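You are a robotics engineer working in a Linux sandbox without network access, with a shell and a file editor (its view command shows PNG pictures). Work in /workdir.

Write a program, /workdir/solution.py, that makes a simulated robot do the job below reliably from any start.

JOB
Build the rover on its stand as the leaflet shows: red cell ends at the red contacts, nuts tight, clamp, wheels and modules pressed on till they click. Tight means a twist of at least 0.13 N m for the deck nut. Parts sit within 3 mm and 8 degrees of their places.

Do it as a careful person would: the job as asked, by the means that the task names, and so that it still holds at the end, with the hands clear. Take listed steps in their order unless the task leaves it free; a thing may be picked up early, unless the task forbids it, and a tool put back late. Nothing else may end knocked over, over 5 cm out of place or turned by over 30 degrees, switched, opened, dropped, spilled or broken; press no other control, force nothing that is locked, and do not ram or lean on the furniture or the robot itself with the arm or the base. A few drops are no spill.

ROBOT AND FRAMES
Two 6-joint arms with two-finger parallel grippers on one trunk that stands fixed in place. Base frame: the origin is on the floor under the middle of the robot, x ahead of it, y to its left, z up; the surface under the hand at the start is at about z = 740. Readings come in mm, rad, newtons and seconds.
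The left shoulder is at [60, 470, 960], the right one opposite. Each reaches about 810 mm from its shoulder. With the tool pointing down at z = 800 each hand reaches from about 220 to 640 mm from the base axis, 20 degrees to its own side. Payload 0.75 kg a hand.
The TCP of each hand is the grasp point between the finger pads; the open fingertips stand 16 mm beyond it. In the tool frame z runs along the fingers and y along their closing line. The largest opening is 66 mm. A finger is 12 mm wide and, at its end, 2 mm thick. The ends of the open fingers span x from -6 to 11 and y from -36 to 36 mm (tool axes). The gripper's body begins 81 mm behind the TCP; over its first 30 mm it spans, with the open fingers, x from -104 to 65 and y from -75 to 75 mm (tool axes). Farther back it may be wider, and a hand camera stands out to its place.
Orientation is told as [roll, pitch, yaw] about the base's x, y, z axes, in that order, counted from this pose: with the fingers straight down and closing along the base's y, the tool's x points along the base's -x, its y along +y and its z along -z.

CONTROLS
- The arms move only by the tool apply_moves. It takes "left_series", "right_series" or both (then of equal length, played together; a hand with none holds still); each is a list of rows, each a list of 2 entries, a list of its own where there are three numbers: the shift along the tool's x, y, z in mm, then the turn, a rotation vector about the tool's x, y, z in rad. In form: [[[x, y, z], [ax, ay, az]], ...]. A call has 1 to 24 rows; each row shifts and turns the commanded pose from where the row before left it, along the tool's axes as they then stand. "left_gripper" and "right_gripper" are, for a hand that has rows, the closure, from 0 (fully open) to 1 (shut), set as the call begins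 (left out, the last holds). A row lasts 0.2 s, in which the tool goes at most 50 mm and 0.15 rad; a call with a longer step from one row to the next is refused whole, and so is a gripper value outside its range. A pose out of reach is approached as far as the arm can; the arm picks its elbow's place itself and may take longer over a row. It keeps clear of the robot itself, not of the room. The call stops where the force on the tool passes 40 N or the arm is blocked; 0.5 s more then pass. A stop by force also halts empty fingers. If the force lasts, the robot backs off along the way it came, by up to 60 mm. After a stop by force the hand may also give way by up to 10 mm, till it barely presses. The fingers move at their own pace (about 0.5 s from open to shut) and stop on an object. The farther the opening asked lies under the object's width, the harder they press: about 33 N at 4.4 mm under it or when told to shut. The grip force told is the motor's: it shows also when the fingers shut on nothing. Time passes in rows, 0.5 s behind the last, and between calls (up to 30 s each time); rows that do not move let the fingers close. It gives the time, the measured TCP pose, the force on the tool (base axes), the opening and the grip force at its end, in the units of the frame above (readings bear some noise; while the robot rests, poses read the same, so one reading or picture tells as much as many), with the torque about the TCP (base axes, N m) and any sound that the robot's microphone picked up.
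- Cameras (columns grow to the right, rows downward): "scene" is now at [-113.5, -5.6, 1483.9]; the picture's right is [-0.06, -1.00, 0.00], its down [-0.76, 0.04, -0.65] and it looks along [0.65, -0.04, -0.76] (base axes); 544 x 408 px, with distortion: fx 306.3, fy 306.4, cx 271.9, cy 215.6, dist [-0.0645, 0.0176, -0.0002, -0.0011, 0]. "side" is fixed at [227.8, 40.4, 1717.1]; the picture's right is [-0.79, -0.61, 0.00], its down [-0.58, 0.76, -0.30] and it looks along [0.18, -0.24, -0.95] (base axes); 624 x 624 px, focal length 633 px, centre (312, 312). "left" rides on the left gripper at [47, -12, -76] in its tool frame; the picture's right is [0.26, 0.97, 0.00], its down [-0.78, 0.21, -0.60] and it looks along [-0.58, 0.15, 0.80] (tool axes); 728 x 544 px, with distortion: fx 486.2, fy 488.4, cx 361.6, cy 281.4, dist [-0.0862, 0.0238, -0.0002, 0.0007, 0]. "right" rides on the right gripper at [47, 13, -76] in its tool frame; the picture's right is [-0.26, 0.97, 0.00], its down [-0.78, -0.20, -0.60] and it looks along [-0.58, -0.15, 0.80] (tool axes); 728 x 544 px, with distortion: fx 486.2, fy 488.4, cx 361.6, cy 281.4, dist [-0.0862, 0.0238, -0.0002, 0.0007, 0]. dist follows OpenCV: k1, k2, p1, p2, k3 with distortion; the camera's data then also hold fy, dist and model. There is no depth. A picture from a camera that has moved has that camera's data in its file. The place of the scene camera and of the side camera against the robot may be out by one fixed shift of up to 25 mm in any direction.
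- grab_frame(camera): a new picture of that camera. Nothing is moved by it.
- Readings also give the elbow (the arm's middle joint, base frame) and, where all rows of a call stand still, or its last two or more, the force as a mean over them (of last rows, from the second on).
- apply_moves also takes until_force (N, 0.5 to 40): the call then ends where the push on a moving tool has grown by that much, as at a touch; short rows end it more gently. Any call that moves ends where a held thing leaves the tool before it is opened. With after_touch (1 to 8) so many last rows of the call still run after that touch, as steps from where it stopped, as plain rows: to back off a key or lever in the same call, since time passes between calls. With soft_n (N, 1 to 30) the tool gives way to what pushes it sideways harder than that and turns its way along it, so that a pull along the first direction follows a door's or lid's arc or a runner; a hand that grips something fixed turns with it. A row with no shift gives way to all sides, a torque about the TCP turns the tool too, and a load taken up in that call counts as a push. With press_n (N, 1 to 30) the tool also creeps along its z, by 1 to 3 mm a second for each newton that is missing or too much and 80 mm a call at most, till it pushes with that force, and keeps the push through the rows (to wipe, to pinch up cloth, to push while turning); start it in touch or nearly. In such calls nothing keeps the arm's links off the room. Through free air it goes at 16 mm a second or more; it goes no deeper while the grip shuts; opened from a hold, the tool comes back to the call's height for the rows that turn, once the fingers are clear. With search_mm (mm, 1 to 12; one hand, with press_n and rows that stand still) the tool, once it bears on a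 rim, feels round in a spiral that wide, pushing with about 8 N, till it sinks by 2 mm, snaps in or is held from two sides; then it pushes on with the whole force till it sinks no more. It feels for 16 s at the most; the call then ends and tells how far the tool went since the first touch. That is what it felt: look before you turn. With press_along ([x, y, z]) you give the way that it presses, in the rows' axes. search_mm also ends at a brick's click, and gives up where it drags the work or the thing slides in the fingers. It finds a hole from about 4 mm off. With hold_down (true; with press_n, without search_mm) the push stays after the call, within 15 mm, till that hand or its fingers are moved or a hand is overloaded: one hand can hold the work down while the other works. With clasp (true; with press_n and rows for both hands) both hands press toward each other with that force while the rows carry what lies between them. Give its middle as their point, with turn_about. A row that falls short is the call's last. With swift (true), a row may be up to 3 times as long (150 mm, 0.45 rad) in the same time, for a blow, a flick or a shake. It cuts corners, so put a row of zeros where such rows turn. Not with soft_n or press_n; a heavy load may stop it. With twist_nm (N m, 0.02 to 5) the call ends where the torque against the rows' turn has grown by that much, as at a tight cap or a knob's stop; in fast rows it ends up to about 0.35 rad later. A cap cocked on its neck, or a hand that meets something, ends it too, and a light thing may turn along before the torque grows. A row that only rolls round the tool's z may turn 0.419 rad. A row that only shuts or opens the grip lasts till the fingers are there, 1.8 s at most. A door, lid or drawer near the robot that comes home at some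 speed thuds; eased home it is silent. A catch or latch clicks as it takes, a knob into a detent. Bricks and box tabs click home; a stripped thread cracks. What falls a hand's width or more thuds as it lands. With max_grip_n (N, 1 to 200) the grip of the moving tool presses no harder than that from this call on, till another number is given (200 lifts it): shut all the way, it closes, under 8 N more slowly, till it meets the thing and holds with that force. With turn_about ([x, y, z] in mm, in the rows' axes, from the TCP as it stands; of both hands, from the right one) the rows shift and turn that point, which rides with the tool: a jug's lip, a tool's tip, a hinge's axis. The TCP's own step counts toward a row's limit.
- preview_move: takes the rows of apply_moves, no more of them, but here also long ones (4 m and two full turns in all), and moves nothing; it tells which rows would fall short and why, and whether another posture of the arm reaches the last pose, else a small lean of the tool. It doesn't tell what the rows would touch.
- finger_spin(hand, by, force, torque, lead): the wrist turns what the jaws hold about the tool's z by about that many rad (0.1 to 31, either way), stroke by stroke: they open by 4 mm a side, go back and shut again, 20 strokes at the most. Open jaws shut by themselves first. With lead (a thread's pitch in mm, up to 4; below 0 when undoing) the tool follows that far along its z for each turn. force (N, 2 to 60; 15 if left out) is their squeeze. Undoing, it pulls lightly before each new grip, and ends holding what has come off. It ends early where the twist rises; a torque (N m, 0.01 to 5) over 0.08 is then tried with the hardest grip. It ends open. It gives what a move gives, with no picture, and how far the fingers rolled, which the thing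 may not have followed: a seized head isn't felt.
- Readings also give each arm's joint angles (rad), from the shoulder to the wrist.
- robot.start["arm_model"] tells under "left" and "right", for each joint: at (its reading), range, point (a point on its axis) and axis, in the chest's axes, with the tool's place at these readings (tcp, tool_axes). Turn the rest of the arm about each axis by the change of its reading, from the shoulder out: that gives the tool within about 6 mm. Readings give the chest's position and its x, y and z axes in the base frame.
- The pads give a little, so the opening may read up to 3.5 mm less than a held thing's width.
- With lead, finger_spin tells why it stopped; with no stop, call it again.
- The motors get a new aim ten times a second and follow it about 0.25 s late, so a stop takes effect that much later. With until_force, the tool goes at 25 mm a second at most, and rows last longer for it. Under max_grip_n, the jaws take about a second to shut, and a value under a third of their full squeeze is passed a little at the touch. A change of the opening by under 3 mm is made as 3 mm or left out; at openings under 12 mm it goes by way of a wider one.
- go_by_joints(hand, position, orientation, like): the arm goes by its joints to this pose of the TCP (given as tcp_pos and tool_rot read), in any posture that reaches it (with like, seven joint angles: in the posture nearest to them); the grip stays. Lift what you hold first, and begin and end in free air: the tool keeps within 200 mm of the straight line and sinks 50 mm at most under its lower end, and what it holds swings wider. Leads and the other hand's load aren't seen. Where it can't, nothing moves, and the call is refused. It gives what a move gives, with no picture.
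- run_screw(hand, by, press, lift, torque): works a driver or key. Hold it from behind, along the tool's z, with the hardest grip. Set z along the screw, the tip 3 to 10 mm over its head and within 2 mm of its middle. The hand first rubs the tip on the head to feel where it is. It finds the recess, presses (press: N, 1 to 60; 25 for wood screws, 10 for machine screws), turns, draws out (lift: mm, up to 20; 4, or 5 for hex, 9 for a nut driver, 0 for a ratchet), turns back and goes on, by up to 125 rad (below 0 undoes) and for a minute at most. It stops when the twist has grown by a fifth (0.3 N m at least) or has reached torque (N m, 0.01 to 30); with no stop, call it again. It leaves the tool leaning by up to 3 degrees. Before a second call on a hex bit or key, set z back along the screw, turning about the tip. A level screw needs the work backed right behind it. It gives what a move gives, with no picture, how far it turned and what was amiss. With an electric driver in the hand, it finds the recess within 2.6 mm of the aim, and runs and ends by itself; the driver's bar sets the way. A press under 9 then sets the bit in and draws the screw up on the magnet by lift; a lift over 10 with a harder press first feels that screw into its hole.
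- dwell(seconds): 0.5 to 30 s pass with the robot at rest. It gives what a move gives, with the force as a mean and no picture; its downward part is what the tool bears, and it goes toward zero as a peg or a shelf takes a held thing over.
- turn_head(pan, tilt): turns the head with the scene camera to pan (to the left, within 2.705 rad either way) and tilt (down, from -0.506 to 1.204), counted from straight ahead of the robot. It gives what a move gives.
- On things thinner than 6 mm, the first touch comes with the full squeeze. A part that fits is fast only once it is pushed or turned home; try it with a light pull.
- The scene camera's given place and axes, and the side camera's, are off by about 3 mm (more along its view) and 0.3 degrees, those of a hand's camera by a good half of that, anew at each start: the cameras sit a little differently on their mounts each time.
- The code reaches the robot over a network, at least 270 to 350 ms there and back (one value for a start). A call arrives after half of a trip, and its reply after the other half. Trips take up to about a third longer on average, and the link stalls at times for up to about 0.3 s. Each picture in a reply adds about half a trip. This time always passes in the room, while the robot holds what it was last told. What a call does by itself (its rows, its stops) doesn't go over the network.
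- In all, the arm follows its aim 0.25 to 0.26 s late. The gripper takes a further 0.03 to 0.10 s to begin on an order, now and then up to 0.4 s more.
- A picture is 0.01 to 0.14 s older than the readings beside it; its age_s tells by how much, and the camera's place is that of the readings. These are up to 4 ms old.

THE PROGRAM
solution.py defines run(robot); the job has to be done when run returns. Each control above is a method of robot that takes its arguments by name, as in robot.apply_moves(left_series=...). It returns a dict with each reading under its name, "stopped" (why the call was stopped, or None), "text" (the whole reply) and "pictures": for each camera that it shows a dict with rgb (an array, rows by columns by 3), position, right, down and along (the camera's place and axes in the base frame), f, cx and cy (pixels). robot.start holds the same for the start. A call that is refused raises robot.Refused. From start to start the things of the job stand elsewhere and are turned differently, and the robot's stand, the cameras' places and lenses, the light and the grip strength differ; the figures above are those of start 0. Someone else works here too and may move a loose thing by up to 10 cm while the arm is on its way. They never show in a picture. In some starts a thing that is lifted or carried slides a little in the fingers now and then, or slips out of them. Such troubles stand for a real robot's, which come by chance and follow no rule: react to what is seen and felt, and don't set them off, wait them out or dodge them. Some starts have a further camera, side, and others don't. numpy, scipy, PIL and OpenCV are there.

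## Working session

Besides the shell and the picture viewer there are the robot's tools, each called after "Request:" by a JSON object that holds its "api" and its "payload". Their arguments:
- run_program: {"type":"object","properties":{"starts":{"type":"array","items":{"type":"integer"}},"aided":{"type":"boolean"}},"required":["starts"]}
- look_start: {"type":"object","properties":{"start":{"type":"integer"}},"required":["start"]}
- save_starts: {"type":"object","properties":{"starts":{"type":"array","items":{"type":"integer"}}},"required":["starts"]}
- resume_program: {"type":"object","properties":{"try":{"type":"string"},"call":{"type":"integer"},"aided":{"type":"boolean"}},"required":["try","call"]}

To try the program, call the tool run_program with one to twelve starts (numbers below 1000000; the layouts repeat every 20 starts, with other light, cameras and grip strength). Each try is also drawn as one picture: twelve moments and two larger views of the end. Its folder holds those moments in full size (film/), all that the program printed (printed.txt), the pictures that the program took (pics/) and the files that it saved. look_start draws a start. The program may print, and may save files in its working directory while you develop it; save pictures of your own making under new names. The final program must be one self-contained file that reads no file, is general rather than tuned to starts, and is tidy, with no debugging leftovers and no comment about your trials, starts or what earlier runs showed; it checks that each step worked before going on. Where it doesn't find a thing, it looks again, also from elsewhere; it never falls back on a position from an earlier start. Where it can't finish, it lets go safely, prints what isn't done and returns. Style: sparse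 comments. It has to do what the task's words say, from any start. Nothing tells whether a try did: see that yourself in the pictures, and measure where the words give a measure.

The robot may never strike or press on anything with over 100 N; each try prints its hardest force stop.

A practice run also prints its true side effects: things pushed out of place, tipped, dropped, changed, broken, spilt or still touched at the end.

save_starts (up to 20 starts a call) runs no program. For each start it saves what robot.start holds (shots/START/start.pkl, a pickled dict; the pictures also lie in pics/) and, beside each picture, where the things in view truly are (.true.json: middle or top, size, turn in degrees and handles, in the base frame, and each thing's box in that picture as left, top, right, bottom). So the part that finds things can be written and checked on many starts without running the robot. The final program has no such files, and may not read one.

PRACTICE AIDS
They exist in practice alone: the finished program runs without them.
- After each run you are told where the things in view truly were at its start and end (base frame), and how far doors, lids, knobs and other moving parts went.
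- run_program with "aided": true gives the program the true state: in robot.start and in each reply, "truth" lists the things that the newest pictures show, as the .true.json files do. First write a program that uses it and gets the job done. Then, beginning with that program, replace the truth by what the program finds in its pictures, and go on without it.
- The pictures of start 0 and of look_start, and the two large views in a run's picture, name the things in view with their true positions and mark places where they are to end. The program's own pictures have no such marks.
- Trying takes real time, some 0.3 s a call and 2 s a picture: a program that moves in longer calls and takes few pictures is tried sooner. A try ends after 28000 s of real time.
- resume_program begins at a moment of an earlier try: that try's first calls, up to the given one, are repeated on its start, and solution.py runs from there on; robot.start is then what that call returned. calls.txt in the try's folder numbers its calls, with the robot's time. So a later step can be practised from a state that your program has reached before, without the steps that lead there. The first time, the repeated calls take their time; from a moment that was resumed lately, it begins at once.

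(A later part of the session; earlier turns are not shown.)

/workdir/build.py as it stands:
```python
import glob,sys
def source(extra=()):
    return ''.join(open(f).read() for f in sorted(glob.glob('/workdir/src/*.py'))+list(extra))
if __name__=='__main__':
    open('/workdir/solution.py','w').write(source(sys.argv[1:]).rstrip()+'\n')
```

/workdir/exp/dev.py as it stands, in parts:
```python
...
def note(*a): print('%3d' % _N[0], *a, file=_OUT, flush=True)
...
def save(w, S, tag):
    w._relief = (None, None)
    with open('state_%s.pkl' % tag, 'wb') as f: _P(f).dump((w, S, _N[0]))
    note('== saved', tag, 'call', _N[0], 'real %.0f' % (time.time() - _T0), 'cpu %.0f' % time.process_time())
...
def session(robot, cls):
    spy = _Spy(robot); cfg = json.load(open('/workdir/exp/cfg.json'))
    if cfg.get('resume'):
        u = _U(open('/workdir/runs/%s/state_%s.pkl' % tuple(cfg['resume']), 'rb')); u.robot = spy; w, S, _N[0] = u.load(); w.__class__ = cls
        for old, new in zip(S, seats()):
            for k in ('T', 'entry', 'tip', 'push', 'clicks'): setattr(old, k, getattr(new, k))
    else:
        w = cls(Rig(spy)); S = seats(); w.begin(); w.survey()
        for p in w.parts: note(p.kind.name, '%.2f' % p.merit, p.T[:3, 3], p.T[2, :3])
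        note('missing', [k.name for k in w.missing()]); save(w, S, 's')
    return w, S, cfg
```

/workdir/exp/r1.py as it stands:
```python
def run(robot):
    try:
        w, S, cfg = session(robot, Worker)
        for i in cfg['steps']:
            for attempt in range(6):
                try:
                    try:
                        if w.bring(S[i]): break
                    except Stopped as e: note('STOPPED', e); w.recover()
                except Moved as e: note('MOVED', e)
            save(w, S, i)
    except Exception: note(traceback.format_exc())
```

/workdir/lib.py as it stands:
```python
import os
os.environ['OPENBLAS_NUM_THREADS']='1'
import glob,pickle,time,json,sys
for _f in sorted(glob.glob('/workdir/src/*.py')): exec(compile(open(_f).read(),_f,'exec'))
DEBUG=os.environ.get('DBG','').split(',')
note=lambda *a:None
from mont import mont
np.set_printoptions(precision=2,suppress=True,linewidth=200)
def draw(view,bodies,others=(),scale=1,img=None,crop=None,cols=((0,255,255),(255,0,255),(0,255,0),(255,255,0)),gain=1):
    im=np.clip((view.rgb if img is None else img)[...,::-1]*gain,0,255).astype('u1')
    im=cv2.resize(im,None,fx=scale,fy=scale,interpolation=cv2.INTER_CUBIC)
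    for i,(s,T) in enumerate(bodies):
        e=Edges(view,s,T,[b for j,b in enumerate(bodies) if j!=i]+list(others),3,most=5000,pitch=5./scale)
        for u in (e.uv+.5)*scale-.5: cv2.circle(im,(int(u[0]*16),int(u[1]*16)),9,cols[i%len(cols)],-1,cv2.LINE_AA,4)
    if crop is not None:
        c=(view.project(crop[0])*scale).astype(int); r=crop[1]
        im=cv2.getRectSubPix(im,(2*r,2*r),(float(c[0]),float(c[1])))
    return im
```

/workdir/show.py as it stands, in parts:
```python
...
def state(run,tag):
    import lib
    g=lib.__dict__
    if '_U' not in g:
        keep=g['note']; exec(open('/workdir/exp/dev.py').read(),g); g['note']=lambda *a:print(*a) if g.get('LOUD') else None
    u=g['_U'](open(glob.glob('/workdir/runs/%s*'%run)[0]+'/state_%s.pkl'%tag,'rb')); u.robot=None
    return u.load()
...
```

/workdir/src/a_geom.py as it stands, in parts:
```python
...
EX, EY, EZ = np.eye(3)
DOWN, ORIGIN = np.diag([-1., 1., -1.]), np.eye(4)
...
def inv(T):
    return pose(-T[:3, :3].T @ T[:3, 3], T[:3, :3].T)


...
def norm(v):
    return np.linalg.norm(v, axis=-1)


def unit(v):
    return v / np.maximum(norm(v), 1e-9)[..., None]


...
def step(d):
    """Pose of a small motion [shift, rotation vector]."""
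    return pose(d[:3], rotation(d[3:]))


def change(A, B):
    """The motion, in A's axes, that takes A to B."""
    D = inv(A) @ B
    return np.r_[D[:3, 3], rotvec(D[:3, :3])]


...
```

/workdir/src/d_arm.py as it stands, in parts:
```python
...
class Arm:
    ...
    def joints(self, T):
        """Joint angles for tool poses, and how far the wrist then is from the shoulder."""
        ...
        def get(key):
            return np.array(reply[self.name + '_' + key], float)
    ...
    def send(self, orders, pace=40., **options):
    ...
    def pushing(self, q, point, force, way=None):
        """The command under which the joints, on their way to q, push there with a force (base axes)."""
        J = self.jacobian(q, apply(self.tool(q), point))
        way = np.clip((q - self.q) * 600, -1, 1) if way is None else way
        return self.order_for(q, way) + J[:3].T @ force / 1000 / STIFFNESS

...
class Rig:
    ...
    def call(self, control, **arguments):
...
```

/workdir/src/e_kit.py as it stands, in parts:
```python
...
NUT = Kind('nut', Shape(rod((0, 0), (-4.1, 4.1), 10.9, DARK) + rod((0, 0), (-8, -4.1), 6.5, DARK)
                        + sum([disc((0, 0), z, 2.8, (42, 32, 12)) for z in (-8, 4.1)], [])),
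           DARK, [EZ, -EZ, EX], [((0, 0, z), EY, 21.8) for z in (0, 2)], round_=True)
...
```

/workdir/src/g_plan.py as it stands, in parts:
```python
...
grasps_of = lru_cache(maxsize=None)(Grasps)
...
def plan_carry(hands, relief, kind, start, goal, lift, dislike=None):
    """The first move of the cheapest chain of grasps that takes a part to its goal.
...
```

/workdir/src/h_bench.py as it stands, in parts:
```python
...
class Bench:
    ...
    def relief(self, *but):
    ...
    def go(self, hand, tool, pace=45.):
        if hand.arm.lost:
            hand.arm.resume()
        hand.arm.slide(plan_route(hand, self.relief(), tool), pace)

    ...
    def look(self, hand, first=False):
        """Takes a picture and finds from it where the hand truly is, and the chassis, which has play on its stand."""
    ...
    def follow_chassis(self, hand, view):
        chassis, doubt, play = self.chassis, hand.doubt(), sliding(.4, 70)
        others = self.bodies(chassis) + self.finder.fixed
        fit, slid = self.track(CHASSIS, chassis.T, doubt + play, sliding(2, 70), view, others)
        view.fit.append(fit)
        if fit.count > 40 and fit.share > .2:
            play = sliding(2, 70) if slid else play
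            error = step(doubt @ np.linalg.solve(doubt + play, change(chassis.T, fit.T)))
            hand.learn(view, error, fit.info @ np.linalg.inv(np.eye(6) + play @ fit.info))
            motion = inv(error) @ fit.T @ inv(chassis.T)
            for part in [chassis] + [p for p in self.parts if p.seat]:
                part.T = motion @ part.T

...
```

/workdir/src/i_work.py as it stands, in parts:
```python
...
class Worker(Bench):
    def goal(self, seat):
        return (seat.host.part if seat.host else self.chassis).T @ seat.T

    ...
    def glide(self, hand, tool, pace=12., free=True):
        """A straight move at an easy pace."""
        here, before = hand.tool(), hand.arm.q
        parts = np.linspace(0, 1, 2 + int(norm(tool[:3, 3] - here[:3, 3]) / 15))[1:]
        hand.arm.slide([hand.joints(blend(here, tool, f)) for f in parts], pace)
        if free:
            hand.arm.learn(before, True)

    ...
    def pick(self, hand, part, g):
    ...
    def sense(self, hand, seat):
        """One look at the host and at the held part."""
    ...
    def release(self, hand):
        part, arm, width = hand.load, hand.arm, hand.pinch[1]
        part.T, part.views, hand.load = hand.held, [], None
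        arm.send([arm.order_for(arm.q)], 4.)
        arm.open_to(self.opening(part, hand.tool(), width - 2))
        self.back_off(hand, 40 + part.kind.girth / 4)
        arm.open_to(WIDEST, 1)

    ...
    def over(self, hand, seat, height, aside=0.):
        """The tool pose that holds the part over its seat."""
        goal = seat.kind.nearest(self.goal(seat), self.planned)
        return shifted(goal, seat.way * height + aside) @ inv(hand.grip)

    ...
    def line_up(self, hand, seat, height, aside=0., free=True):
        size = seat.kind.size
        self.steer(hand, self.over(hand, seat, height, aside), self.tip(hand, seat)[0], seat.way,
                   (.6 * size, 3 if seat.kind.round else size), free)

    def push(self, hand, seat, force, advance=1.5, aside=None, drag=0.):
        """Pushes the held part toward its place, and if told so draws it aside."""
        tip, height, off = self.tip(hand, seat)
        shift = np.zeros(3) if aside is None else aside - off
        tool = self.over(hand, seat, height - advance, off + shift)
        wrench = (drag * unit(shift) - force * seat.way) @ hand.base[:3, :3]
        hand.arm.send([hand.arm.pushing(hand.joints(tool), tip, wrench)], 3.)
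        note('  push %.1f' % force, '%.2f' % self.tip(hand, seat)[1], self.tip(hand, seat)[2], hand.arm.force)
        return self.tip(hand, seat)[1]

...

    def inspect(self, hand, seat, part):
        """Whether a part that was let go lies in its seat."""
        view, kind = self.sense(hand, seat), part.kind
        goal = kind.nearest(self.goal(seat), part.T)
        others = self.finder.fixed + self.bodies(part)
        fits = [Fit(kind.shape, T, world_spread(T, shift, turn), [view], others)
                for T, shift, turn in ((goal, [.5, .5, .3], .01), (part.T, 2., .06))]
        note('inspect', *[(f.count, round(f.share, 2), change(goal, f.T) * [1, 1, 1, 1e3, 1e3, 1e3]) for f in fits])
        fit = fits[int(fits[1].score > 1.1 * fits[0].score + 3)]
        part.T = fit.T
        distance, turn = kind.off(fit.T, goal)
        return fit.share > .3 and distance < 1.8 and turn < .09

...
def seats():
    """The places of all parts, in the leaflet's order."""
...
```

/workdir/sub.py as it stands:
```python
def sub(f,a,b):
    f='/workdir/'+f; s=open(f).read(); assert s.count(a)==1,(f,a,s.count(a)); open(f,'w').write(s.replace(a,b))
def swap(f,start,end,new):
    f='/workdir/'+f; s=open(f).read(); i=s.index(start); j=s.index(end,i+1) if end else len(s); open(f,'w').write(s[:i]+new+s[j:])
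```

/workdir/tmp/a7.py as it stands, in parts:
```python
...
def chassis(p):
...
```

```bash
cd /workdir; cat > tmp/e.py <<'E'
from sub import *
sub('src/h_bench.py',"""            motion = inv(error) @ fit.T @ inv(chassis.T)
""","""            motion = step(change(ORIGIN, inv(error) @ fit.T @ inv(chassis.T)))
""")
swap('src/i_work.py','    def push(self','    def inspect(','''    def push(self, hand, seat, force, advance, aside, drag=0.):
        """Pushes the held part toward its place, along a line that may lie aside. A level push also bears down."""
        tip, height, off = self.tip(hand, seat)
        tool = self.over(hand, seat, height - advance, aside)
        wrench = drag * unit(aside - off) - force * (seat.way + .3 * EZ * (1 - seat.way[2]))
        hand.arm.send([hand.arm.pushing(hand.joints(tool), tip, wrench @ hand.base[:3, :3])], 3.)
        note('  push %.1f' % force, '%.2f' % self.tip(hand, seat)[1], self.tip(hand, seat)[2], hand.arm.force)
        return self.tip(hand, seat)[1]

    def enter(self, hand, seat):
        """Brings the held part into the mouth of its seat, feeling round for it if need be."""
        self.line_up(hand, seat, seat.entry + 6.5)
        self.sense(hand, seat)
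        for height in (4, 1.7, -.5, -3):
            self.line_up(hand, seat, seat.entry + height, free=height > 1)
            note('  in %.1f' % (seat.entry + height), '%.2f' % self.tip(hand, seat)[1], self.tip(hand, seat)[2], hand.arm.force)
        u = unit(np.cross(seat.way, EX))
        v = np.cross(seat.way, u)
        for k in range(16):
            if self.tip(hand, seat)[1] < max(seat.entry - 2.5, 1):
                return True
            if k == 6:
                self.sense(hand, seat)
            self.push(hand, seat, 2., .8, (u * np.cos(2.4 * k) + v * np.sin(2.4 * k)) * .4 * np.sqrt(k), 1.)
        return False

    def drive(self, hand, seat):
        """Pushes an entered part on, harder and harder, till it clicks or goes no farther."""
        _, height, aside = self.tip(hand, seat)
        force, clicks = 0., self.rig.clicks
        if height > 12:
            self.glide(hand, self.over(hand, seat, 5), 6., False)
        for _ in range(18):
            before, height = height, self.push(hand, seat, force, 1.5, aside / 2)
            if self.rig.clicks > clicks or norm(hand.arm.force) > 36 or height < -7 or norm(self.tip(hand, seat)[2]) > 5:
                break
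            if before - height < .8 or height < 0:
                if force >= seat.push:
                    break
                force = min(force + max(2, seat.push / 7), seat.push)
        return self.rig.clicks > clicks if seat.clicks else height < 1.5

    def insert(self, hand, seat):
        self.go(hand, self.over(hand, seat, seat.entry + 24), 35.)
        self.sense(hand, seat)
        self.glide(hand, self.over(hand, seat, seat.entry + 10))
        home = self.enter(hand, seat) and self.drive(hand, seat)
        self.sense(hand, seat)
        note('seated', home, self.tip(hand, seat)[1:])
        self.release(hand)

''')
sub('exp/dev.py',"""        for old, new in zip(S, seats()):
            for k in ('T', 'entry', 'tip', 'push', 'clicks'): setattr(old, k, getattr(new, k))
""","""        N = seats()
        for old, new in zip(S, N):
            new.part = old.part
            if old.part: old.part.seat = new
        S = N
        for p in w.parts + [w.chassis]: p.T = step(change(ORIGIN, p.T))
""")
E
./py tmp/e.py; echo '{"steps":[3,4,5,6,7,8,9,10,11],"resume":["019_start9","2"]}' > exp/cfg.json; python3 build.py exp/dev.py exp/r1.py
```

```text
(no output)
```

Request:
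{"api": "resume_program", "payload": {"try": "019_start9", "call": 141, "aided": true}}

```text
start 9: the program ran to its end; ended at 745 s after 326 calls; force stops 0; side effects: none; picture: runs/020_start9/film.png
truly, at the start (base frame, mm): gear motor middle [396.0, 9.0, 759.0], turned 167.0 degrees; rover cell middle [476.0, 10.0, 757.0], turned 13.0 degrees; gear motor middle [396.0, -289.0, 759.0], turned 13.0 degrees; rover cell middle [516.0, 10.0, 757.0], turned -167.0 degrees; deck spacer middle [535.0, -352.0, 765.0], turned -50.0 degrees; deck spacer middle [421.0, -536.0, 757.0], turned 98.0 degrees; deck spacer middle [497.0, -356.0, 765.0], turned -162.0 degrees; deck spacer middle [398.0, -500.0, 757.0], turned -52.0 degrees; rover deck middle [433.0, 135.0, 772.0], turned -90.0 degrees; rover wheel middle [322.0, 2.0, 774.0], turned 69.0 degrees; rover wheel middle [322.0, -282.0, 774.0], turned 114.0 degrees; motor clamp middle [516.0, -281.0, 753.0], turned -49.0 degrees; deck nut middle [338.0, -389.0, 754.0], turned 6.0 degrees; deck nut middle [393.0, -408.0, 754.0], turned -38.0 degrees; deck nut middle [277.0, -333.0, 754.0], turned 11.0 degrees; deck nut middle [290.0, -409.0, 754.0], turned 85.0 degrees
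truly, at the end (base frame, mm): gear motor middle [441.0, -91.0, 783.0], turned 90.0 degrees; rover cell middle [390.0, -139.0, 781.0], turned 179.0 degrees; gear motor middle [440.0, -189.0, 783.0], turned 89.0 degrees; rover cell middle [354.0, -139.0, 781.0], turned -1.0 degrees; deck spacer middle [486.0, -106.0, 789.0], turned -6.0 degrees; deck spacer middle [339.0, -95.0, 789.0], turned 36.0 degrees; deck spacer middle [485.0, -174.0, 789.0], turned -132.0 degrees; deck spacer middle [339.0, -183.0, 789.0], turned 158.0 degrees; rover deck middle [412.0, -139.0, 818.0], turned -90.0 degrees; rover wheel middle [457.0, -75.0, 783.0], turned 174.0 degrees; rover wheel middle [455.0, -207.0, 782.0], turned 60.0 degrees; motor clamp middle [456.0, -140.0, 799.0], turned 90.0 degrees; deck nut middle [338.0, -389.0, 754.0], turned 6.0 degrees; deck nut middle [393.0, -408.0, 754.0], turned -38.0 degrees; deck nut middle [277.0, -333.0, 754.0], turned 11.0 degrees; deck nut middle [290.0, -409.0, 754.0], turned 85.0 degrees
```

```bash
cd /workdir; cut -c1-170 runs/020_start9/out.txt | grep -v -e review -e sides -e "   look" | sed 's/np.float64//g; s/array//g'
```

```text
143 plan wheel right True ((0.3113282229449413), 0) [-0.    0.34 -0.94] [-0.    0.34 -0.94] [ 44.86 -65.74  35.04] [-8.27  0.   -6.52]
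153 at grasp [ 0.64 -0.24  0.05 -0.    0.    0.  ] [-1.5 -0.9  2.1]
154 width 50.6 51.5
157 host 17 0.29 [-0.02  0.26  0.01 -0.06  0.   -0.1 ]
157 load 194 0.49 0.46 [ 0.74  0.08  0.57 -0.49 -0.09  1.33] [ 0.7  -0.03  0.95 -1.71  8.43  4.67]
160 host 105 0.18 [-0.02  0.1  -0.   -0.2   0.04 -0.76]
160 load 194 0.49 0.52 [ 0.79  0.06  0.6  -0.57  2.25  1.55] [ 0.76 -0.06  0.98 -1.97 11.18  5.38]
161   in 14.3 14.83 [-0.72  0.   -0.13] [-3.1 -1.5  1.7]
162   in 12.0 12.20 [0.04 0.   0.36] [-3.2 -1.6  1. ]
163   in 9.8 9.50 [0.12 0.   0.11] [-3.7 -1.7  0.9]
164   in 7.3 8.78 [ 1.2   0.   -0.06] [-3.8 -2.9  1. ]
165   push 2.0 5.90 [-1.24  0.   -0.15] [ 2.4  1.2 -1.6]
166   push 0.0 5.00 [-0.11  0.    0.07] [-4.5 -1.2  2.2]
167   push 0.0 2.59 [-0.4  0.  -0.2] [-3.5 -1.4  0.3]
168   push 0.0 0.46 [-0.07  0.    0.39] [-0.2 -1.  -0.5]
169   push 0.0 0.26 [-0.18  0.    0.18] [-2.6 -2.2  1.4]
170   push 5.0 -0.24 [ 0.21  0.   -0.09] [-3.6 -5.4  1.3]
171   push 10.0 -0.45 [ 0.36  0.   -0.43] [ 0.6 -5.9  2.1]
172   push 15.0 -0.44 [ 0.26  0.   -0.47] [ 0.7 -5.8  1.3]
173   push 20.0 -0.56 [ 0.19  0.   -0.4 ] [-3.2 -9.1 -0.3]
174   push 25.0 -0.64 [ 0.19  0.   -0.12] [ -3.5 -10.9   0. ]
175   push 30.0 -1.03 [0.59 0.   0.19] [ -4.7 -15.6   2.2]
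176   push 35.0 -1.28 [0.44 0.   0.14] [ -8.  -18.    3.1]
177 host 135 0.42 [ 0.51  0.69 -0.04  0.26  0.06 -1.14]
177 load 177 0.54 0.55 [ 0.68  0.07  0.51 -0.36 -2.07  0.98] [ 0.61  0.04  0.74 -0.8   0.42  2.18]
177 seated False ((0.6374344068379614), ([0.53, 0.  , 0.45]))
182 host 85 0.35 [-0.15 -0.88 -0.02  0.21  0.03  0.48]
182 inspect (119, (0.68), ([  0.07,   0.17,  -1.11,  -2.13, -16.87,   0.01])) (120, (0.72), ([  0.3 ,   0.2 ,  -0.88,  -1.92, -29.54,  -0.15
182 DONE wheel
182 == saved 3 call 182 real 135 cpu 5
185 plan wheel left True ((1.2358895091536835), 0) [ 0.   -0.5  -0.87] [ 0.22 -0.5  -0.84] [44.71 65.4  35.12] [-9.61  0.   -9.36]
194 at grasp [-0.15  0.37 -0.39 -0.01 -0.    0.  ] [-1.9  2.3  1.7]
195 width 50.6 51.5
198 host 18 0.21 [-0.03  0.27 -0.02  0.09 -0.   -0.12]
198 load 82 0.89 0.97 [ 1.64  0.41 -0.04 -0.43 -4.01  0.74] [ 2.    0.5  -0.19  0.19  8.07 -0.32]
201 host 115 0.33 [ 0.02 -0.62  0.08 -0.5   0.07  1.67]
201 load 82 0.88 0.98 [ 1.66  0.32 -0.14  0.12 -3.83 -0.2 ] [ 2.04  0.43 -0.35  0.84  8.01 -1.43]
202   in 14.3 14.55 [ 1.17  0.   -0.05] [-3.   4.3  0.8]
203   in 12.0 11.97 [-0.61  0.   -0.19] [-4.2  4.7  0.9]
204   in 9.8 10.26 [ 0.18  0.   -0.5 ] [-3.8  4.4  1.3]
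205   in 7.3 7.58 [-0.08  0.   -0.77] [-3.6  4.4  0.5]
206   push 0.0 6.75 [ 0.18  0.   -1.01] [-4.4  4.6  1.5]
207   push 0.0 6.52 [ 0.35  0.   -0.75] [-1.8  2.7  1.1]
208   push 5.0 0.82 [-0.29  0.    2.06] [-0.5 -0.4 -0.2]
209   push 5.0 -1.27 [-0.57  0.   -0.32] [-4.1  6.4  1.9]
210   push 10.0 -2.05 [ 1.43  0.   -0.61] [-5.3 11.5  4.5]
211   push 15.0 -2.27 [ 1.74  0.   -0.43] [-2.2 11.5  3.4]
212   push 20.0 -2.40 [ 1.74  0.   -0.32] [-8.7 17.9  4.8]
213   >> apply_moves None ['heard: snap']
213   push 25.0 -3.59 [ 1.24  0.   -0.37] [-10.9  22.2   6.3]
214 host 89 0.38 [ 0.54  1.22  0.48  0.13 -0.8  -7.43]
214 load 81 0.72 0.81 [ 1.47  0.1   0.07 -0.27 -7.05  0.47] [ 1.99  0.53 -0.18  0.54  8.71 -0.92]
214 seated True ((0.11212777116937644), ([ 0.57,  0.  , -0.05]))
219 host 71 0.24 [-0.27 -0.45  0.04 -0.16  0.09  0.53]
219 inspect (245, (0.62), ([  0.  ,  -0.15,  -0.42,  -1.16, -20.92,   0.  ])) (245, (0.63), ([ -0.16,  -0.14,  -0.45,  -1.37, -24.18,   0.01
219 DONE wheel
219 == saved 4 call 219 real 174 cpu 10
219 plan cell right True ((1.8210491892256324), 0) [ 0.26  0.17 -0.95] [-0.   -0.17 -0.98] [-20.52   0.05  33.1 ] [ 12.23   0.   -13.51]
229 at grasp [-0.53  0.45  0.03 -0.    0.    0.  ] [-3.7 -4.8  1.7]
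230 width 17.0 18
234 load 97 0.72 0.80 [ 0.48 -0.07 -0.2  -0.18  6.29  1.02] [ 0.75  0.01 -0.71 -0.83 28.53  4.67]
237 load 97 0.74 0.80 [ 0.46 -0.15 -0.15 -0.43  4.34  2.44] [ 0.75 -0.08 -0.67 -1.38 27.91  7.95]
238   in 19.0 18.35 [-0.56 -0.7   0.  ] [-3.5 -2.9  0.2]
239   in 16.7 16.30 [-0.44 -0.57  0.  ] [-1.2 -3.   0.9]
240   in 14.5 13.35 [-0.46 -0.61  0.  ] [-2.3 -1.7  1.3]
241   in 12.0 11.30 [-0.64  0.05  0.  ] [-2.3 -1.3  1.8]
242   push 0.0 7.32 [-0.52 -0.11  0.  ] [ 5.3  6.1 -1.6]
243   push 0.0 5.32 [-1.04  0.1   0.  ] [-1.8 -3.1  0.6]
244   push 0.0 4.03 [0.14 0.46 0.  ] [-2.3 -2.3 -0.1]
245   push 0.0 2.60 [0.67 0.93 0.  ] [0.9 1.6 1.4]
246   push 0.0 0.23 [-0.63  0.28  0.  ] [-0.5 -1.3  0.9]
247   push 0.0 -0.15 [-0.55  0.29  0.  ] [-0.2 -0.2  9.4]
248   push 2.0 -0.31 [-0.25  0.5   0.  ] [-1.6 -0.6 13.2]
249   push 4.0 -0.16 [0.16 0.94 0.  ] [-2.1 -0.8 14.5]
250   push 6.0 -0.14 [0.22 0.94 0.  ] [-2.2 -0.8 13.3]
251   push 8.0 -0.14 [0.22 0.94 0.  ] [ 0.2  0.3 14.3]
252 load 97 0.78 0.84 [ 0.39 -0.1  -0.18 -0.19  4.1   1.07] [ 0.58 -0.06 -0.51 -0.77 19.82  4.34]
252 seated True ((0.03220673894035997), ([0.37, 0.33, 0.  ]))
257 inspect (148, (0.79), ([ 0.21,  0.49, -0.38,  0.91, -3.23,  0.  ])) (148, (0.81), ([ 0.61,  0.53, -0.35,  0.17,  4.33, -0.  ]))
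257 DONE cell
257 == saved 5 call 257 real 212 cpu 13
257 plan cell right True ((3.3949048192486324), 0) [ 0.24  0.34 -0.91] [-0.   -0.34 -0.94] [-56.49   0.26  33.1 ] [12.97 -0.    0.23]
267 at grasp [ 0.19 -0.51  0.65  0.   -0.   -0.  ] [-5.4 -4.8  0.8]
268 width 16.6 18
272 load 93 0.66 0.73 [ 1.23 -0.1   0.53 -0.5   5.53  1.37] [ 1.51 -0.01 -0.   -2.45 33.66  6.73]
275 load 93 0.68 0.77 [ 1.25 -0.1   0.51 -0.72  4.15  1.96] [ 1.47 -0.04  0.12 -2.5  28.09  6.87]
276   in 19.0 18.30 [-0.19  0.87  0.  ] [0.5 1.4 0. ]
277   in 16.7 17.76 [ 0.78 -0.06  0.  ] [-0.2 -0.2  1. ]
278   in 14.5 15.14 [1.12 0.37 0.  ] [0.7 0.8 1.1]
279   in 12.0 13.70 [1.16 0.51 0.  ] [0.4 1.1 1.2]
280   push 2.0 12.81 [-0.2   0.75  0.  ] [ 2.3  3.  -1.2]
281   push 2.0 10.36 [-1.13 -0.07  0.  ] [ 2.4  3.2 -0.6]
282   push 0.0 9.63 [ 0.27 -0.08  0.  ] [-2.5 -3.7  0.5]
283   push 2.0 7.49 [-1.26  0.52  0.  ] [-2.1 -2.7  0.6]
284   push 2.0 4.49 [0.21 0.24 0.  ] [-0.1 -0.2  0.9]
285   push 2.0 2.23 [-1.34  0.17  0.  ] [-3.5 -3.  -0.3]
286   push 2.0 0.43 [0.18 1.01 0.  ] [-0.5  0.5  2. ]
287   push 2.0 0.19 [0.12 0.79 0.  ] [-1.5 -0.4  5.1]
288   push 4.0 0.11 [0.11 0.78 0.  ] [-0.4  0.2  9.3]
289   push 6.0 0.04 [0.26 0.67 0.  ] [-0.9 -0.4 12.2]
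290   push 8.0 -0.28 [-0.    0.76  0.  ] [ 1.2  3.  13.9]
291 load 89 0.75 0.77 [ 1.26 -0.14  0.57 -0.49 -0.86  1.33] [ 1.31 -0.15  0.59 -0.73  0.1   2.01]
291 seated True ((-0.02184071286019318), ([0.34, 0.21, 0.  ]))
296 inspect (166, (0.75), ([ 0.23, -0.59,  0.28, -1.02, -1.74, -0.  ])) (168, (0.77), ([ 0.51, -0.61,  0.28, -1.14, -0.15,  0.  ]))
296 DONE cell
296 == saved 6 call 296 real 250 cpu 16
296 plan spacer right True ((0.21055220837088362), 0) [ 0.3  -0.17 -0.94] [ 0.34 -0.   -0.94] [ 73.32 -34.08  41.1 ] [ 5.15  0.   14.51]
305 at grasp [-0.11  0.06 -0.88 -0.   -0.   -0.  ] [-3.2 -1.9  1.2]
306 width 11.8 13
309 load 10 0.64 0.64 [ 0.07  0.01  0.03 -0.15 -1.12 -0.06] [ 0.1  -0.02  0.   -0.73 -2.36 -0.27]
312 load 10 0.68 0.68 [ 0.07  0.01  0.04 -0.16 -0.9  -0.06] [ 0.11 -0.02  0.   -0.69 -2.02 -0.25]
313   in 46.5 45.71 [-0.43  0.71  0.  ] [-0.9  0.5  1.1]
314   in 44.2 44.16 [ 0.25 -1.    0.  ] [-0.4  0.3  2. ]
315   in 42.0 41.85 [0.21 0.25 0.  ] [ 0.7 -0.9  1.1]
316   in 39.5 40.53 [0.34 0.81 0.  ] [-0.9 -0.2  5.1]
317   push 2.0 37.76 [-1.22 -0.15  0.  ] [ 5.3  5.  -1.8]
319   push 0.0 3.40 [-0.57  0.89  0.  ] [0.6 0.7 1.9]
320   push 0.0 1.37 [-1.35  0.21  0.  ] [-2.5 -3.3  0.2]
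321   push 0.0 0.42 [-0.45  0.93  0.  ] [-2.1 -1.1  1.5]
322   push 0.0 -0.41 [-0.32  1.03  0.  ] [-1.  -0.9  1.5]
323   push 2.0 -0.50 [0.27 0.64 0.  ] [-1.9 -0.7 10.4]
324 load 10 0.57 0.55 [ 0.06  0.05  0.04 -0.1  -1.76 -0.04] [ 0.09  0.01  0.03 -0.48 -3.1  -0.18]
324 seated True ((-0.32245089846704644), ([0.75, 0.24, 0.  ]))
329 inspect (57, (0.29), ([-0.51,  0.08,  0.01, -0.53, -3.2 ,  0.  ])) (56, (0.28), ([ -0.81,  -0.12,   0.19, -15.9 ,   2.3 ,   0.1 ]))
329 FAILED spacer
329 == saved 7 call 329 real 278 cpu 18
329 plan spacer right True ((0.2915012304335094), 0) [ 0.12 -0.12 -0.98] [ 0.17 -0.   -0.98] [73.48 34.04 41.1 ] [ 4.29  0.   15.34]
338 at grasp [ 0.04  0.2   0.1  -0.01 -0.01 -0.  ] [1.1 0.3 2.3]
339 width 11.8 13
342 load 14 0.10 0.18 [-0.31  0.45 -0.1  -0.52 -5.42 -0.1 ] [ -0.4    0.09  -0.03  -0.35 -19.17  -0.07]
345 load 13 0.28 0.38 [-0.13  0.06 -0.08 -0.28  5.18 -0.06] [-0.34  0.11 -0.07 -0.59 15.   -0.12]
346   in 46.5 46.55 [-0.34  0.31  0.  ] [-4.9 -4.5 -0.6]
347   in 44.2 43.69 [-0.21 -0.44  0.  ] [-4.8 -3.7  0.6]
348   in 42.0 41.69 [ 0.04 -0.35  0.  ] [-3.4 -4.4  0. ]
349   in 39.5 41.08 [-0.57  0.83  0.  ] [-4.  -3.1  2.2]
350   push 2.0 40.72 [-0.77  0.75  0.  ] [4.9 5.8 1. ]
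351   push 2.0 39.21 [-1.12 -0.04  0.  ] [ 4.5  5.4 -0.9]
353   push 0.0 2.43 [-0.83  0.43  0.  ] [0.7 0.6 1.8]
354   push 0.0 0.07 [-0.66  0.65  0.  ] [0.3 0.9 6.8]
355   push 0.0 0.18 [-0.47  0.84  0.  ] [-2.1 -0.2  7.8]
356   push 2.0 0.00 [0.01 0.79 0.  ] [-0.3  2.1 11.7]
357 load 12 0.49 0.50 [-0.32  0.14 -0.13 -0.29 -4.67 -0.06] [-0.4   0.16 -0.02 -1.03 -5.53 -0.22]
357 seated True ((0.09944699260170253), ([-0.22,  0.32,  0.  ]))
362 inspect (60, (0.5), ([-0.48, -0.14,  0.01,  0.72, -3.71, -0.  ])) (60, (0.52), ([-0.62, -0.12,  0.98, -0.4 , -5.93,  0.  ]))
362 DONE spacer
362 == saved 8 call 362 real 310 cpu 21
362 plan spacer right True ((0.21046540975032674), 0) [ 0.17  0.3  -0.94] [-0.   -0.34 -0.94] [-72.39 -43.95  41.1 ] [ 5.15  0.   14.51]
374 at grasp [-0.63  0.08 -0.77  0.   -0.01 -0.  ] [-0.6  1.3  0.2]
375 width 11.2 13
379 load 9 0.72 0.74 [-0.3   0.04 -0.13  0.02 -3.78  0.01] [-0.34  0.04 -0.1   0.39 -5.41  0.15]
382 load 9 0.73 0.75 [-0.3   0.03 -0.13  0.05 -3.95  0.02] [-0.33  0.03 -0.11  0.43 -5.6   0.16]
383   in 46.5 46.71 [ 0.01 -0.98  0.  ] [-2.9 -4.2  0.5]
384   in 44.2 45.02 [ 0.26 -0.68  0.  ] [-2.6 -3.2  0.7]
385   in 42.0 41.79 [1.07 0.31 0.  ] [ 1.  -0.1  1.1]
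386   in 39.5 39.45 [-0.33  0.55  0.  ] [-0.8 -0.9  0.9]
388   push 0.0 3.03 [-0.43  0.06  0.  ] [-2.4 -2.6  0.8]
389   push 0.0 1.53 [-0.08  0.31  0.  ] [-2.  -1.5  1.9]
390   push 0.0 0.37 [-0.12  0.95  0.  ] [-0.3  0.1  2.5]
391   push 0.0 -0.36 [-0.06  0.8   0.  ] [-1.7 -2.4  2.8]
392   push 2.0 -0.55 [-0.04  0.81  0.  ] [-2.  -1.2  5.8]
393 load 9 0.67 0.69 [-0.3   0.04 -0.13 -0.11 -3.51 -0.04] [-0.37  0.05 -0.12 -0.23 -8.49 -0.09]
393 seated True ((-0.3096341643373819), ([0.67, 0.22, 0.  ]))
398 inspect (61, (0.32), ([ 0.21, -0.51,  0.04, -0.04,  0.41,  0.  ])) (61, (0.36), ([ 0.28, -0.6 ,  0.63, -5.42, -1.73,  0.  ]))
398 DONE spacer
398 == saved 9 call 398 real 347 cpu 23
398 plan spacer right True ((0.21032897251542804), 0) [ 0.24  0.24 -0.94] [ 0.3  -0.17 -0.94] [-72.65  43.98  41.1 ] [ 5.15  0.   14.51]
410 at grasp [-0.27 -0.19 -0.94  0.01 -0.01  0.01] [-1.7  1.4  1.2]
411 width 11.8 13
415 load 9 0.56 0.57 [-0.17 -0.09 -0.09 -0.04 -0.15 -0.01] [-0.19 -0.04 -0.14 -0.15 -1.31 -0.06]
418 load 9 0.54 0.61 [-0.18 -0.08 -0.09 -0.04 -0.56 -0.01] [ -0.9   -0.04  -0.42  -0.29 -97.58  -0.11]
419   in 46.5 46.93 [-0.09  1.94  0.  ] [-0.5  0.9  0.9]
420   in 44.2 44.77 [0.65 1.75 0.  ] [0.  0.7 1.3]
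421   in 42.0 41.53 [0.6  1.22 0.  ] [-0.1  1.7  1.4]
422   in 39.5 40.38 [-0.09  1.21  0.  ] [-0.9  0.2  3.9]
423   push 2.0 36.54 [-0.8  -0.15  0.  ] [-2.4 -4.5 -0.1]
425   push 0.0 3.79 [-0.2   1.32  0.  ] [-0.1  1.7  0.7]
426   push 0.0 1.42 [-0.48  0.45  0.  ] [-0.6 -2.3  0.3]
427   push 0.0 -0.11 [-0.37  0.55  0.  ] [-1.5 -2.8  0.8]
428   push 2.0 -0.59 [-0.12  0.9   0.  ] [-2.2 -3.1  5.7]
429 load 9 0.51 0.68 [-0.16 -0.11 -0.08 -0.04  0.45 -0.01] [  -0.92   -0.11   -0.5     0.33 -105.21    0.12]
429 seated True ((-0.023099513420948625), ([-2.43,  1.92,  0.  ]))
434 inspect (56, (0.29), ([ 0.31,  0.25,  0.01, -2.31,  2.04, -0.  ])) (57, (0.3), ([  1.25,  -0.16,   0.4 , -30.1 , -52.77,  -1.08]))
434 FAILED spacer
434 == saved 10 call 434 real 385 cpu 26
434 plan deck left True ((1.1954400648817418), 0) [ 0.2  -0.74 -0.64] [ 0.19 -0.74 -0.64] [ 0.33  0.55 60.1 ] [-2.74  6.49 14.33]
444 at grasp [-0.09  0.57 -0.03 -0.    0.   -0.  ] [-2.4  1.9  1.8]
445 width 14.7 15.8
448 load 759 0.52 0.57 [ 0.83  0.45  0.64 -0.53  6.93  0.21] [ 1.09  0.48  0.81 -1.27  0.69  1.15]
451 load 760 0.52 0.58 [ 0.83  0.46  0.65 -0.44  6.86  0.25] [ 1.09  0.49  0.84 -1.15  0.62  1.12]
452   in 12.5 13.54 [ 0.33 -0.98  0.  ] [-2.   2.2  0.4]
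453   in 10.2 9.92 [ 0.64 -0.28  0.  ] [-0.3  0.2  1.2]
454   in 8.0 7.43 [-0.09 -0.2   0.  ] [0.  0.2 0.5]
455   in 5.5 5.94 [ 0.35 -0.3   0.  ] [-0.1 -0.1  1.4]
456   push 0.0 3.79 [-0.3  -0.28  0.  ] [-2.1  3.2  0.2]
457   push 0.0 2.42 [ 0.41 -0.38  0.  ] [-1.8  2.1  1.2]
458   push 0.0 1.23 [ 0.01 -0.41  0.  ] [-0.7  1.6  1.7]
459   push 0.0 1.08 [-0.04 -0.73  0.  ] [-2.1  1.4  2.4]
460   push 2.0 0.87 [ 0.2  -0.95  0.  ] [-2.4  3.5  4.6]
461   push 4.0 0.79 [ 0.08 -0.81  0.  ] [ 0.4 -0.9  5.4]
462 load 760 0.54 0.58 [ 0.91  0.48  0.69  0.51  8.58 -0.77] [ 1.1   0.5   0.85  0.25  3.91 -0.36]
462 seated True ((0.23781187161016248), ([-0.04,  0.4 ,  0.  ]))
467 inspect (900, (0.56), ([ 0.58,  0.38,  0.33, -3.98, -0.6 ,  3.22])) (900, (0.56), ([ 0.57,  0.4 ,  0.36, -3.81, -0.7 ,  3.33]))
467 DONE deck
467 == saved 11 call 467 real 427 cpu 31
```

View /workdir/runs/020_start9/film.png

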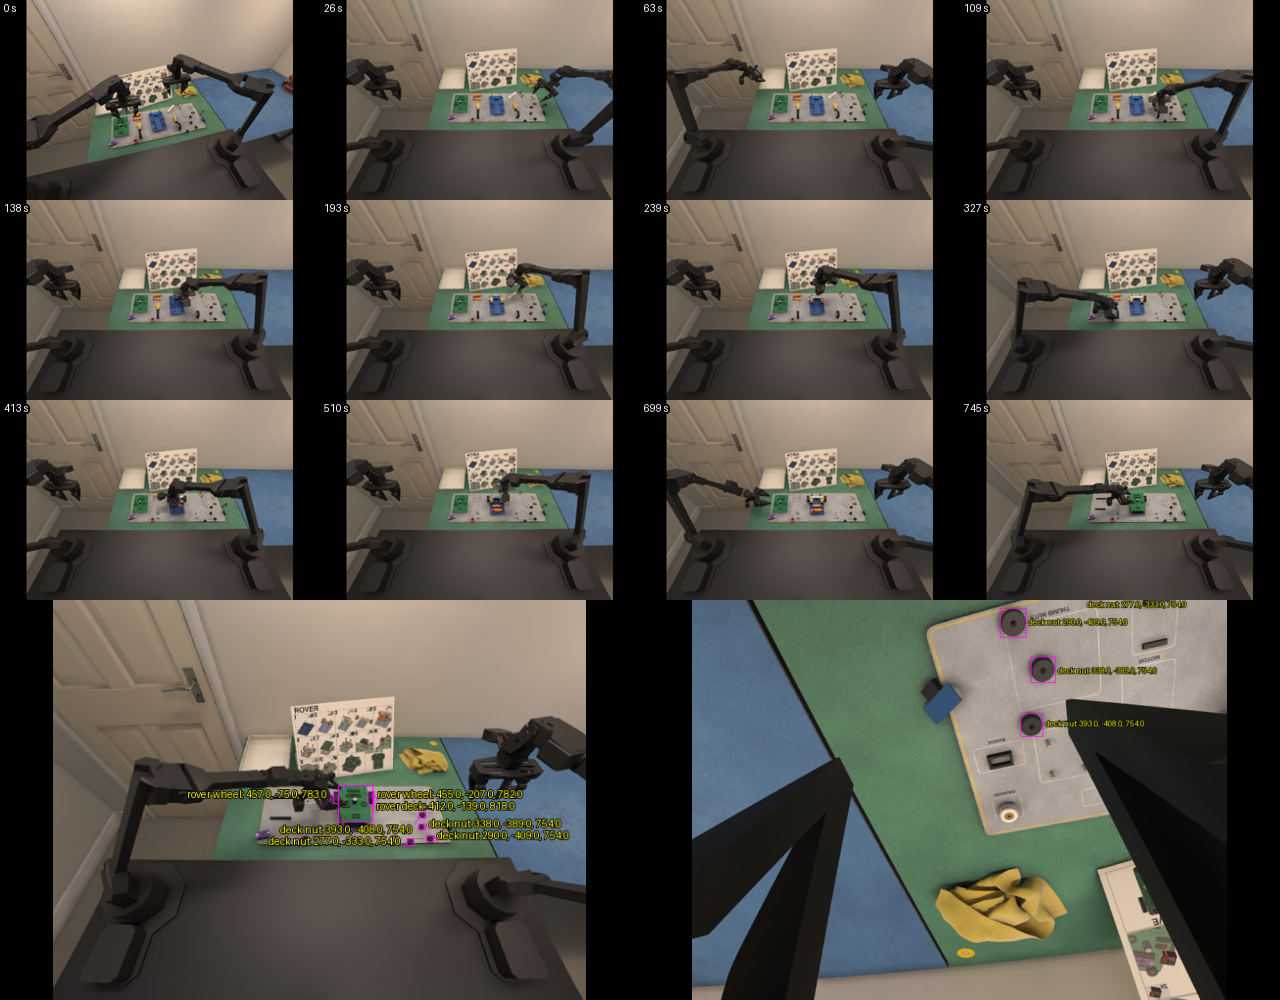

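```bash
cd /workdir; head -3 runs/020_start9/calls.txt; tail -2 runs/020_start9/calls.txt; cat > exp/r3.py <<'E'
def nut_truth(w, hand):
    w.look(hand)
    return [(t.get('middle'), t.get('turned', t.get('turn'))) for t in w.rig.robot.truth or [] if 'nut' in str(t)]
def run(robot):
    try:
        w, S, cfg = session(robot, Worker)
        G = grasps_of(NUT)
        k = np.flatnonzero(G.poses[:, 2, 2] < -.999)
        for name in ('poses', 'pinch', 'width', 'cost'): setattr(G, name, getattr(G, name)[k])
        G.poses[:, :2, 3] = 0
        seat = S[14]; goal = w.goal(seat)
        part = min([p for p in w.parts if p.kind is NUT], key=lambda p: norm(p.T[:3, 3] - goal[:3, 3]))
        hand, g, part.T, place, final = plan_carry(w.hands, w.relief(part), NUT, part.T, goal, EZ * 30)
        note(hand.arm.name, final, G.poses[g])
        w.pick(hand, part, g); w.planned = place
        w.go(hand, w.over(hand, seat, seat.entry + 24), 35.); w.sense(hand, seat)
        w.glide(hand, w.over(hand, seat, seat.entry + 10)); w.line_up(hand, seat, seat.entry + 6.5); w.sense(hand, seat)
        for h in (4, 2, 0.5, -1):
            w.line_up(hand, seat, seat.entry + h, free=h > 1); note('in', w.tip(hand, seat)[1:], hand.arm.force)
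        for f in (0, 0, 2, 2, 3): w.push(hand, seat, f, 1., np.zeros(3))
        w.sense(hand, seat); note(w.rig.robot.truth)
        save(w, S, 'n')
        for k in range(9):
            r = w.rig.call('finger_spin', hand=hand.arm.name, by=7., lead=.8, force=12, torque=.16)
            note(r['text'][:700].replace('\n', ' | ') if k == 0 else [l for l in r['text'].splitlines() if not l.startswith(('left', 'right', 'chest', 'head'))], w.tip(hand, seat)[1:])
            hand.load = None; note(nut_truth(w, hand)); hand.load = part
            if r['stopped']: break
    except Exception: note(traceback.format_exc())
E
echo '{"resume":["020_start9","11"]}' > exp/cfg.json; python3 build.py exp/dev.py exp/r3.py
```

```text
1 1.1 s go_by_joints
2 4.5 s apply_moves
3 5.6 s go_by_joints
466 743.9 s apply_moves
467 744.2 s grab_frame
```

Request:
{"api": "resume_program", "payload": {"try": "020_start9", "call": 467, "aided": true}}

```text
start 9: the program ran to its end; ended at 859 s after 31 calls; force stops 0; side effects: none; picture: runs/021_start9/film.png
truly, at the start (base frame, mm): gear motor middle [396.0, 9.0, 759.0], turned 167.0 degrees; rover cell middle [476.0, 10.0, 757.0], turned 13.0 degrees; gear motor middle [396.0, -289.0, 759.0], turned 13.0 degrees; rover cell middle [516.0, 10.0, 757.0], turned -167.0 degrees; deck spacer middle [535.0, -352.0, 765.0], turned -50.0 degrees; deck spacer middle [421.0, -536.0, 757.0], turned 98.0 degrees; deck spacer middle [497.0, -356.0, 765.0], turned -162.0 degrees; deck spacer middle [398.0, -500.0, 757.0], turned -52.0 degrees; rover deck middle [433.0, 135.0, 772.0], turned -90.0 degrees; rover wheel middle [322.0, 2.0, 774.0], turned 69.0 degrees; rover wheel middle [322.0, -282.0, 774.0], turned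 114.0 degrees; motor clamp middle [516.0, -281.0, 753.0], turned -49.0 degrees; deck nut middle [338.0, -389.0, 754.0], turned 6.0 degrees; deck nut middle [393.0, -408.0, 754.0], turned -38.0 degrees; deck nut middle [277.0, -333.0, 754.0], turned 11.0 degrees; deck nut middle [290.0, -409.0, 754.0], turned 85.0 degrees
truly, at the end (base frame, mm): gear motor middle [429.0, -88.0, 796.0], turned 172.0 degrees; rover cell middle [383.0, -139.0, 784.0], turned -179.0 degrees; gear motor middle [432.0, -187.0, 797.0], turned 7.0 degrees; rover cell middle [348.0, -141.0, 777.0], turned 1.0 degrees; deck spacer middle [472.0, -102.0, 811.0], turned -4.0 degrees; deck spacer middle [337.0, -94.0, 783.0], turned 39.0 degrees; deck spacer middle [475.0, -170.0, 811.0], turned -131.0 degrees; deck spacer middle [333.0, -185.0, 782.0], turned 157.0 degrees; rover deck middle [377.0, -135.0, 825.0], turned -89.0 degrees; rover wheel middle [444.0, -71.0, 799.0], turned 178.0 degrees; rover wheel middle [449.0, -206.0, 799.0], turned 23.0 degrees; motor clamp middle [443.0, -137.0, 816.0], turned 92.0 degrees; deck nut middle [339.0, -389.0, 754.0], turned 6.0 degrees; deck nut middle [394.0, -408.0, 754.0], turned -38.0 degrees; deck nut middle [333.0, -157.0, 817.0], turned 123.0 degrees; deck nut middle [291.0, -409.0, 754.0], turned 85.0 degrees
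```

```bash
cd /workdir; cut -c1-900 runs/021_start9/out.txt | grep -v -e review -e sides -e "   look" | sed 's/np.float64//g; s/array//g'
```

```text
467 right True [[-1.  0.  0.  0.]
 [ 0.  1.  0.  0.]
 [-0.  0. -1. 12.]
 [ 0.  0.  0.  1.]]
477 at grasp [ 0.53 -0.43 -0.42  0.   -0.01  0.  ] [-3.1  0.1  2. ]
478 width 20.8 21.8
481 load 54 0.32 0.33 [-0.16 -0.23 -0.13 -0.18 -3.23 -0.  ] [ -0.15  -0.25  -0.12  -1.67 -26.53  -0.01]
484 load 62 0.35 0.37 [-0.1  -0.2  -0.3  -0.37 -3.12 -0.  ] [  0.28  -0.17  -0.89  -2.31 -10.48  -0.03]
485 in ((10.74337948177088), ([0.39, 0.6 , 0.  ])) [1.4 0.5 1.4]
486 in ((8.036613297609229), ([-0.  ,  0.18,  0.  ])) [0.5 1.2 1.5]
487 in ((6.156449096272205), ([0.01, 0.3 , 0.  ])) [0.9 0.3 0.7]
488 in ((5.695651596995539), ([-0.27,  0.08,  0.  ])) [-0.5 -0.1  0.1]
489   push 0.0 4.22 [0.07 0.2  0.  ] [-2.8 -2.5  0. ]
490   push 0.0 4.11 [1.5  1.56 0.  ] [0.1 0.  0.7]
491   push 2.0 3.25 [-0.6  -0.66  0.  ] [2.8 3.1 0.3]
492   push 2.0 3.00 [-0.13  0.01  0.  ] [-3.5 -3.2  7.1]
493   push 3.0 3.00 [-0.13  0.09  0.  ] [-3.3 -2.8  6.6]
494 load 62 0.29 0.31 [-0.13 -0.21 -0.3  -0.29 -3.58 -0.  ] [  0.31  -0.18  -0.89  -2.17 -21.54  -0.03]
494 [{'name': 'gear motor', 'centre': [429.0, -88.0, 796.0], 'size': [22.0, 60.0, 38.0], 'yaw': 173.0, 'tilt': 92, 'foot_top_z': [779.0, 814.0]}, {'name': 'rover cell', 'centre': [383.0, -139.0, 784.0], 'size': [18.0, 18.0, 65.0], 'yaw': -179.0, 'tilt': 90, 'foot_top_z': [772.0, 797.0]}, {'name': 'gear motor', 'centre': [432.0, -188.0, 796.0], 'size': [22.0, 60.0, 38.0], 'yaw': 7.0, 'tilt': 91, 'foot_top_z': [779.0, 814.0]}, {'name': 'rover cell', 'centre': [347.0, -141.0, 777.0], 'size': [18.0, 18.0, 65.0], 'yaw': 1.0, 'tilt': 90, 'foot_top_z': [764.0, 790.0]}, {'name': 'deck spacer', 'centre': [472.0, -103.0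, 811.0], 'size': [13.0, 13.0, 34.0], 'yaw': -4.0, 'tilt': 12, 'foot_top_z': [793.0, 829.0]}, {'name': 'deck spacer', 'centre': [337.0, -94.0, 783.0], 'size': [13.0, 13.0, 34.0], 'yaw': 39.0, 'tilt': 12, 'foot_top_z': [764.0, 801.0]}, {'name': 'deck spacer', 'centre': [474.0, -171.0
494 == saved n call 494 real 243 cpu 4
495 t: 815.9 | left_tcp_pos: [268.5, 443.8, 1030.5] | left_tool_rot: [0.012, -0.003, 0.012] | left_force: [0.9, -0.3, -0.9] | left_mean force: [0.36, -0.11, -0.11] | left_moment: [0.0, 0.01, 0.02] | left_gripper_width: 65.9 | left_grasp_force: 0.1 | left_joint angles: [0.138, -0.492, 0.0, 2.138, -0.012, 1.496, 0.15] | left_elbow: [-27.9, 481.9, 1253.1] | right_tcp_pos: [339.1, -177.9, 832.8] | right_tool_rot: [0.021, 0.033, 0.598] | right_force: [-1.4, -0.7, -0.4] | right_mean force: [-1.16, -0.9, 0.3] | right_moment: [0.06, -0.09, -0.03] | right_gripper_width: 33.9 | right_grasp_force: 0.0 | right_joint angles: [0.794, 0.396, 0.0, 1.824, 0.035, 0.951, 0.176] | right_elbow: [180.2, -348.2, 1214.0] | chest position: [0.0, -0.1, 959.7 ((4.270918352502157), ([1.33, 5.83, 0.  ]))
496 [(None, None), (None, None), (None, None), (None, None)]
497   >> finger_spin the grip shut on nothing []
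497 ['t: 858.8', 'fingers rolled: 5.585', 'strokes: 3', 'stopped: the grip shut on nothing'] ((3.8330744225242626), ([0.11, 8.17, 0.  ]))
498 [(None, None), (None, None), (None, None), (None, None)]
```

```bash
cd /workdir; grep "   look" runs/021_start9/out.txt; ./py show.py 021_start9 481 494 -c 2 -p; ls runs/021_start9/film
```

```text
470     look 900 0.73 0 0.00 [ 0.33  0.55  0.   -0.    0.   -9.64]
472     look 900 0.75 0 0.00 [ 0.33  0.55  0.   -0.    0.   -9.64]
481     look 319 0.58 381 0.12 [ 0.33  0.55  0.   -0.    0.   -9.64]
484     look 237 0.61 357 0.13 [ 0.33  0.55  0.   -0.    0.   -9.64]
494     look 207 0.61 344 0.13 [ 0.33  0.55  0.   -0.    0.   -9.64]
496     look 214 0.79 127 0.04 [ 0.33  0.55  0.   -0.    0.   -9.64]
498     look 90 0.83 389 0.08 [ 0.33  0.55  0.   -0.    0.   -9.64]
00_240s.png
01_270s.png
02_301s.png
03_353s.png
04_394s.png
05_439s.png
06_488s.png
07_542s.png
08_604s.png
09_707s.png
10_785s.png
11_859s.png
```

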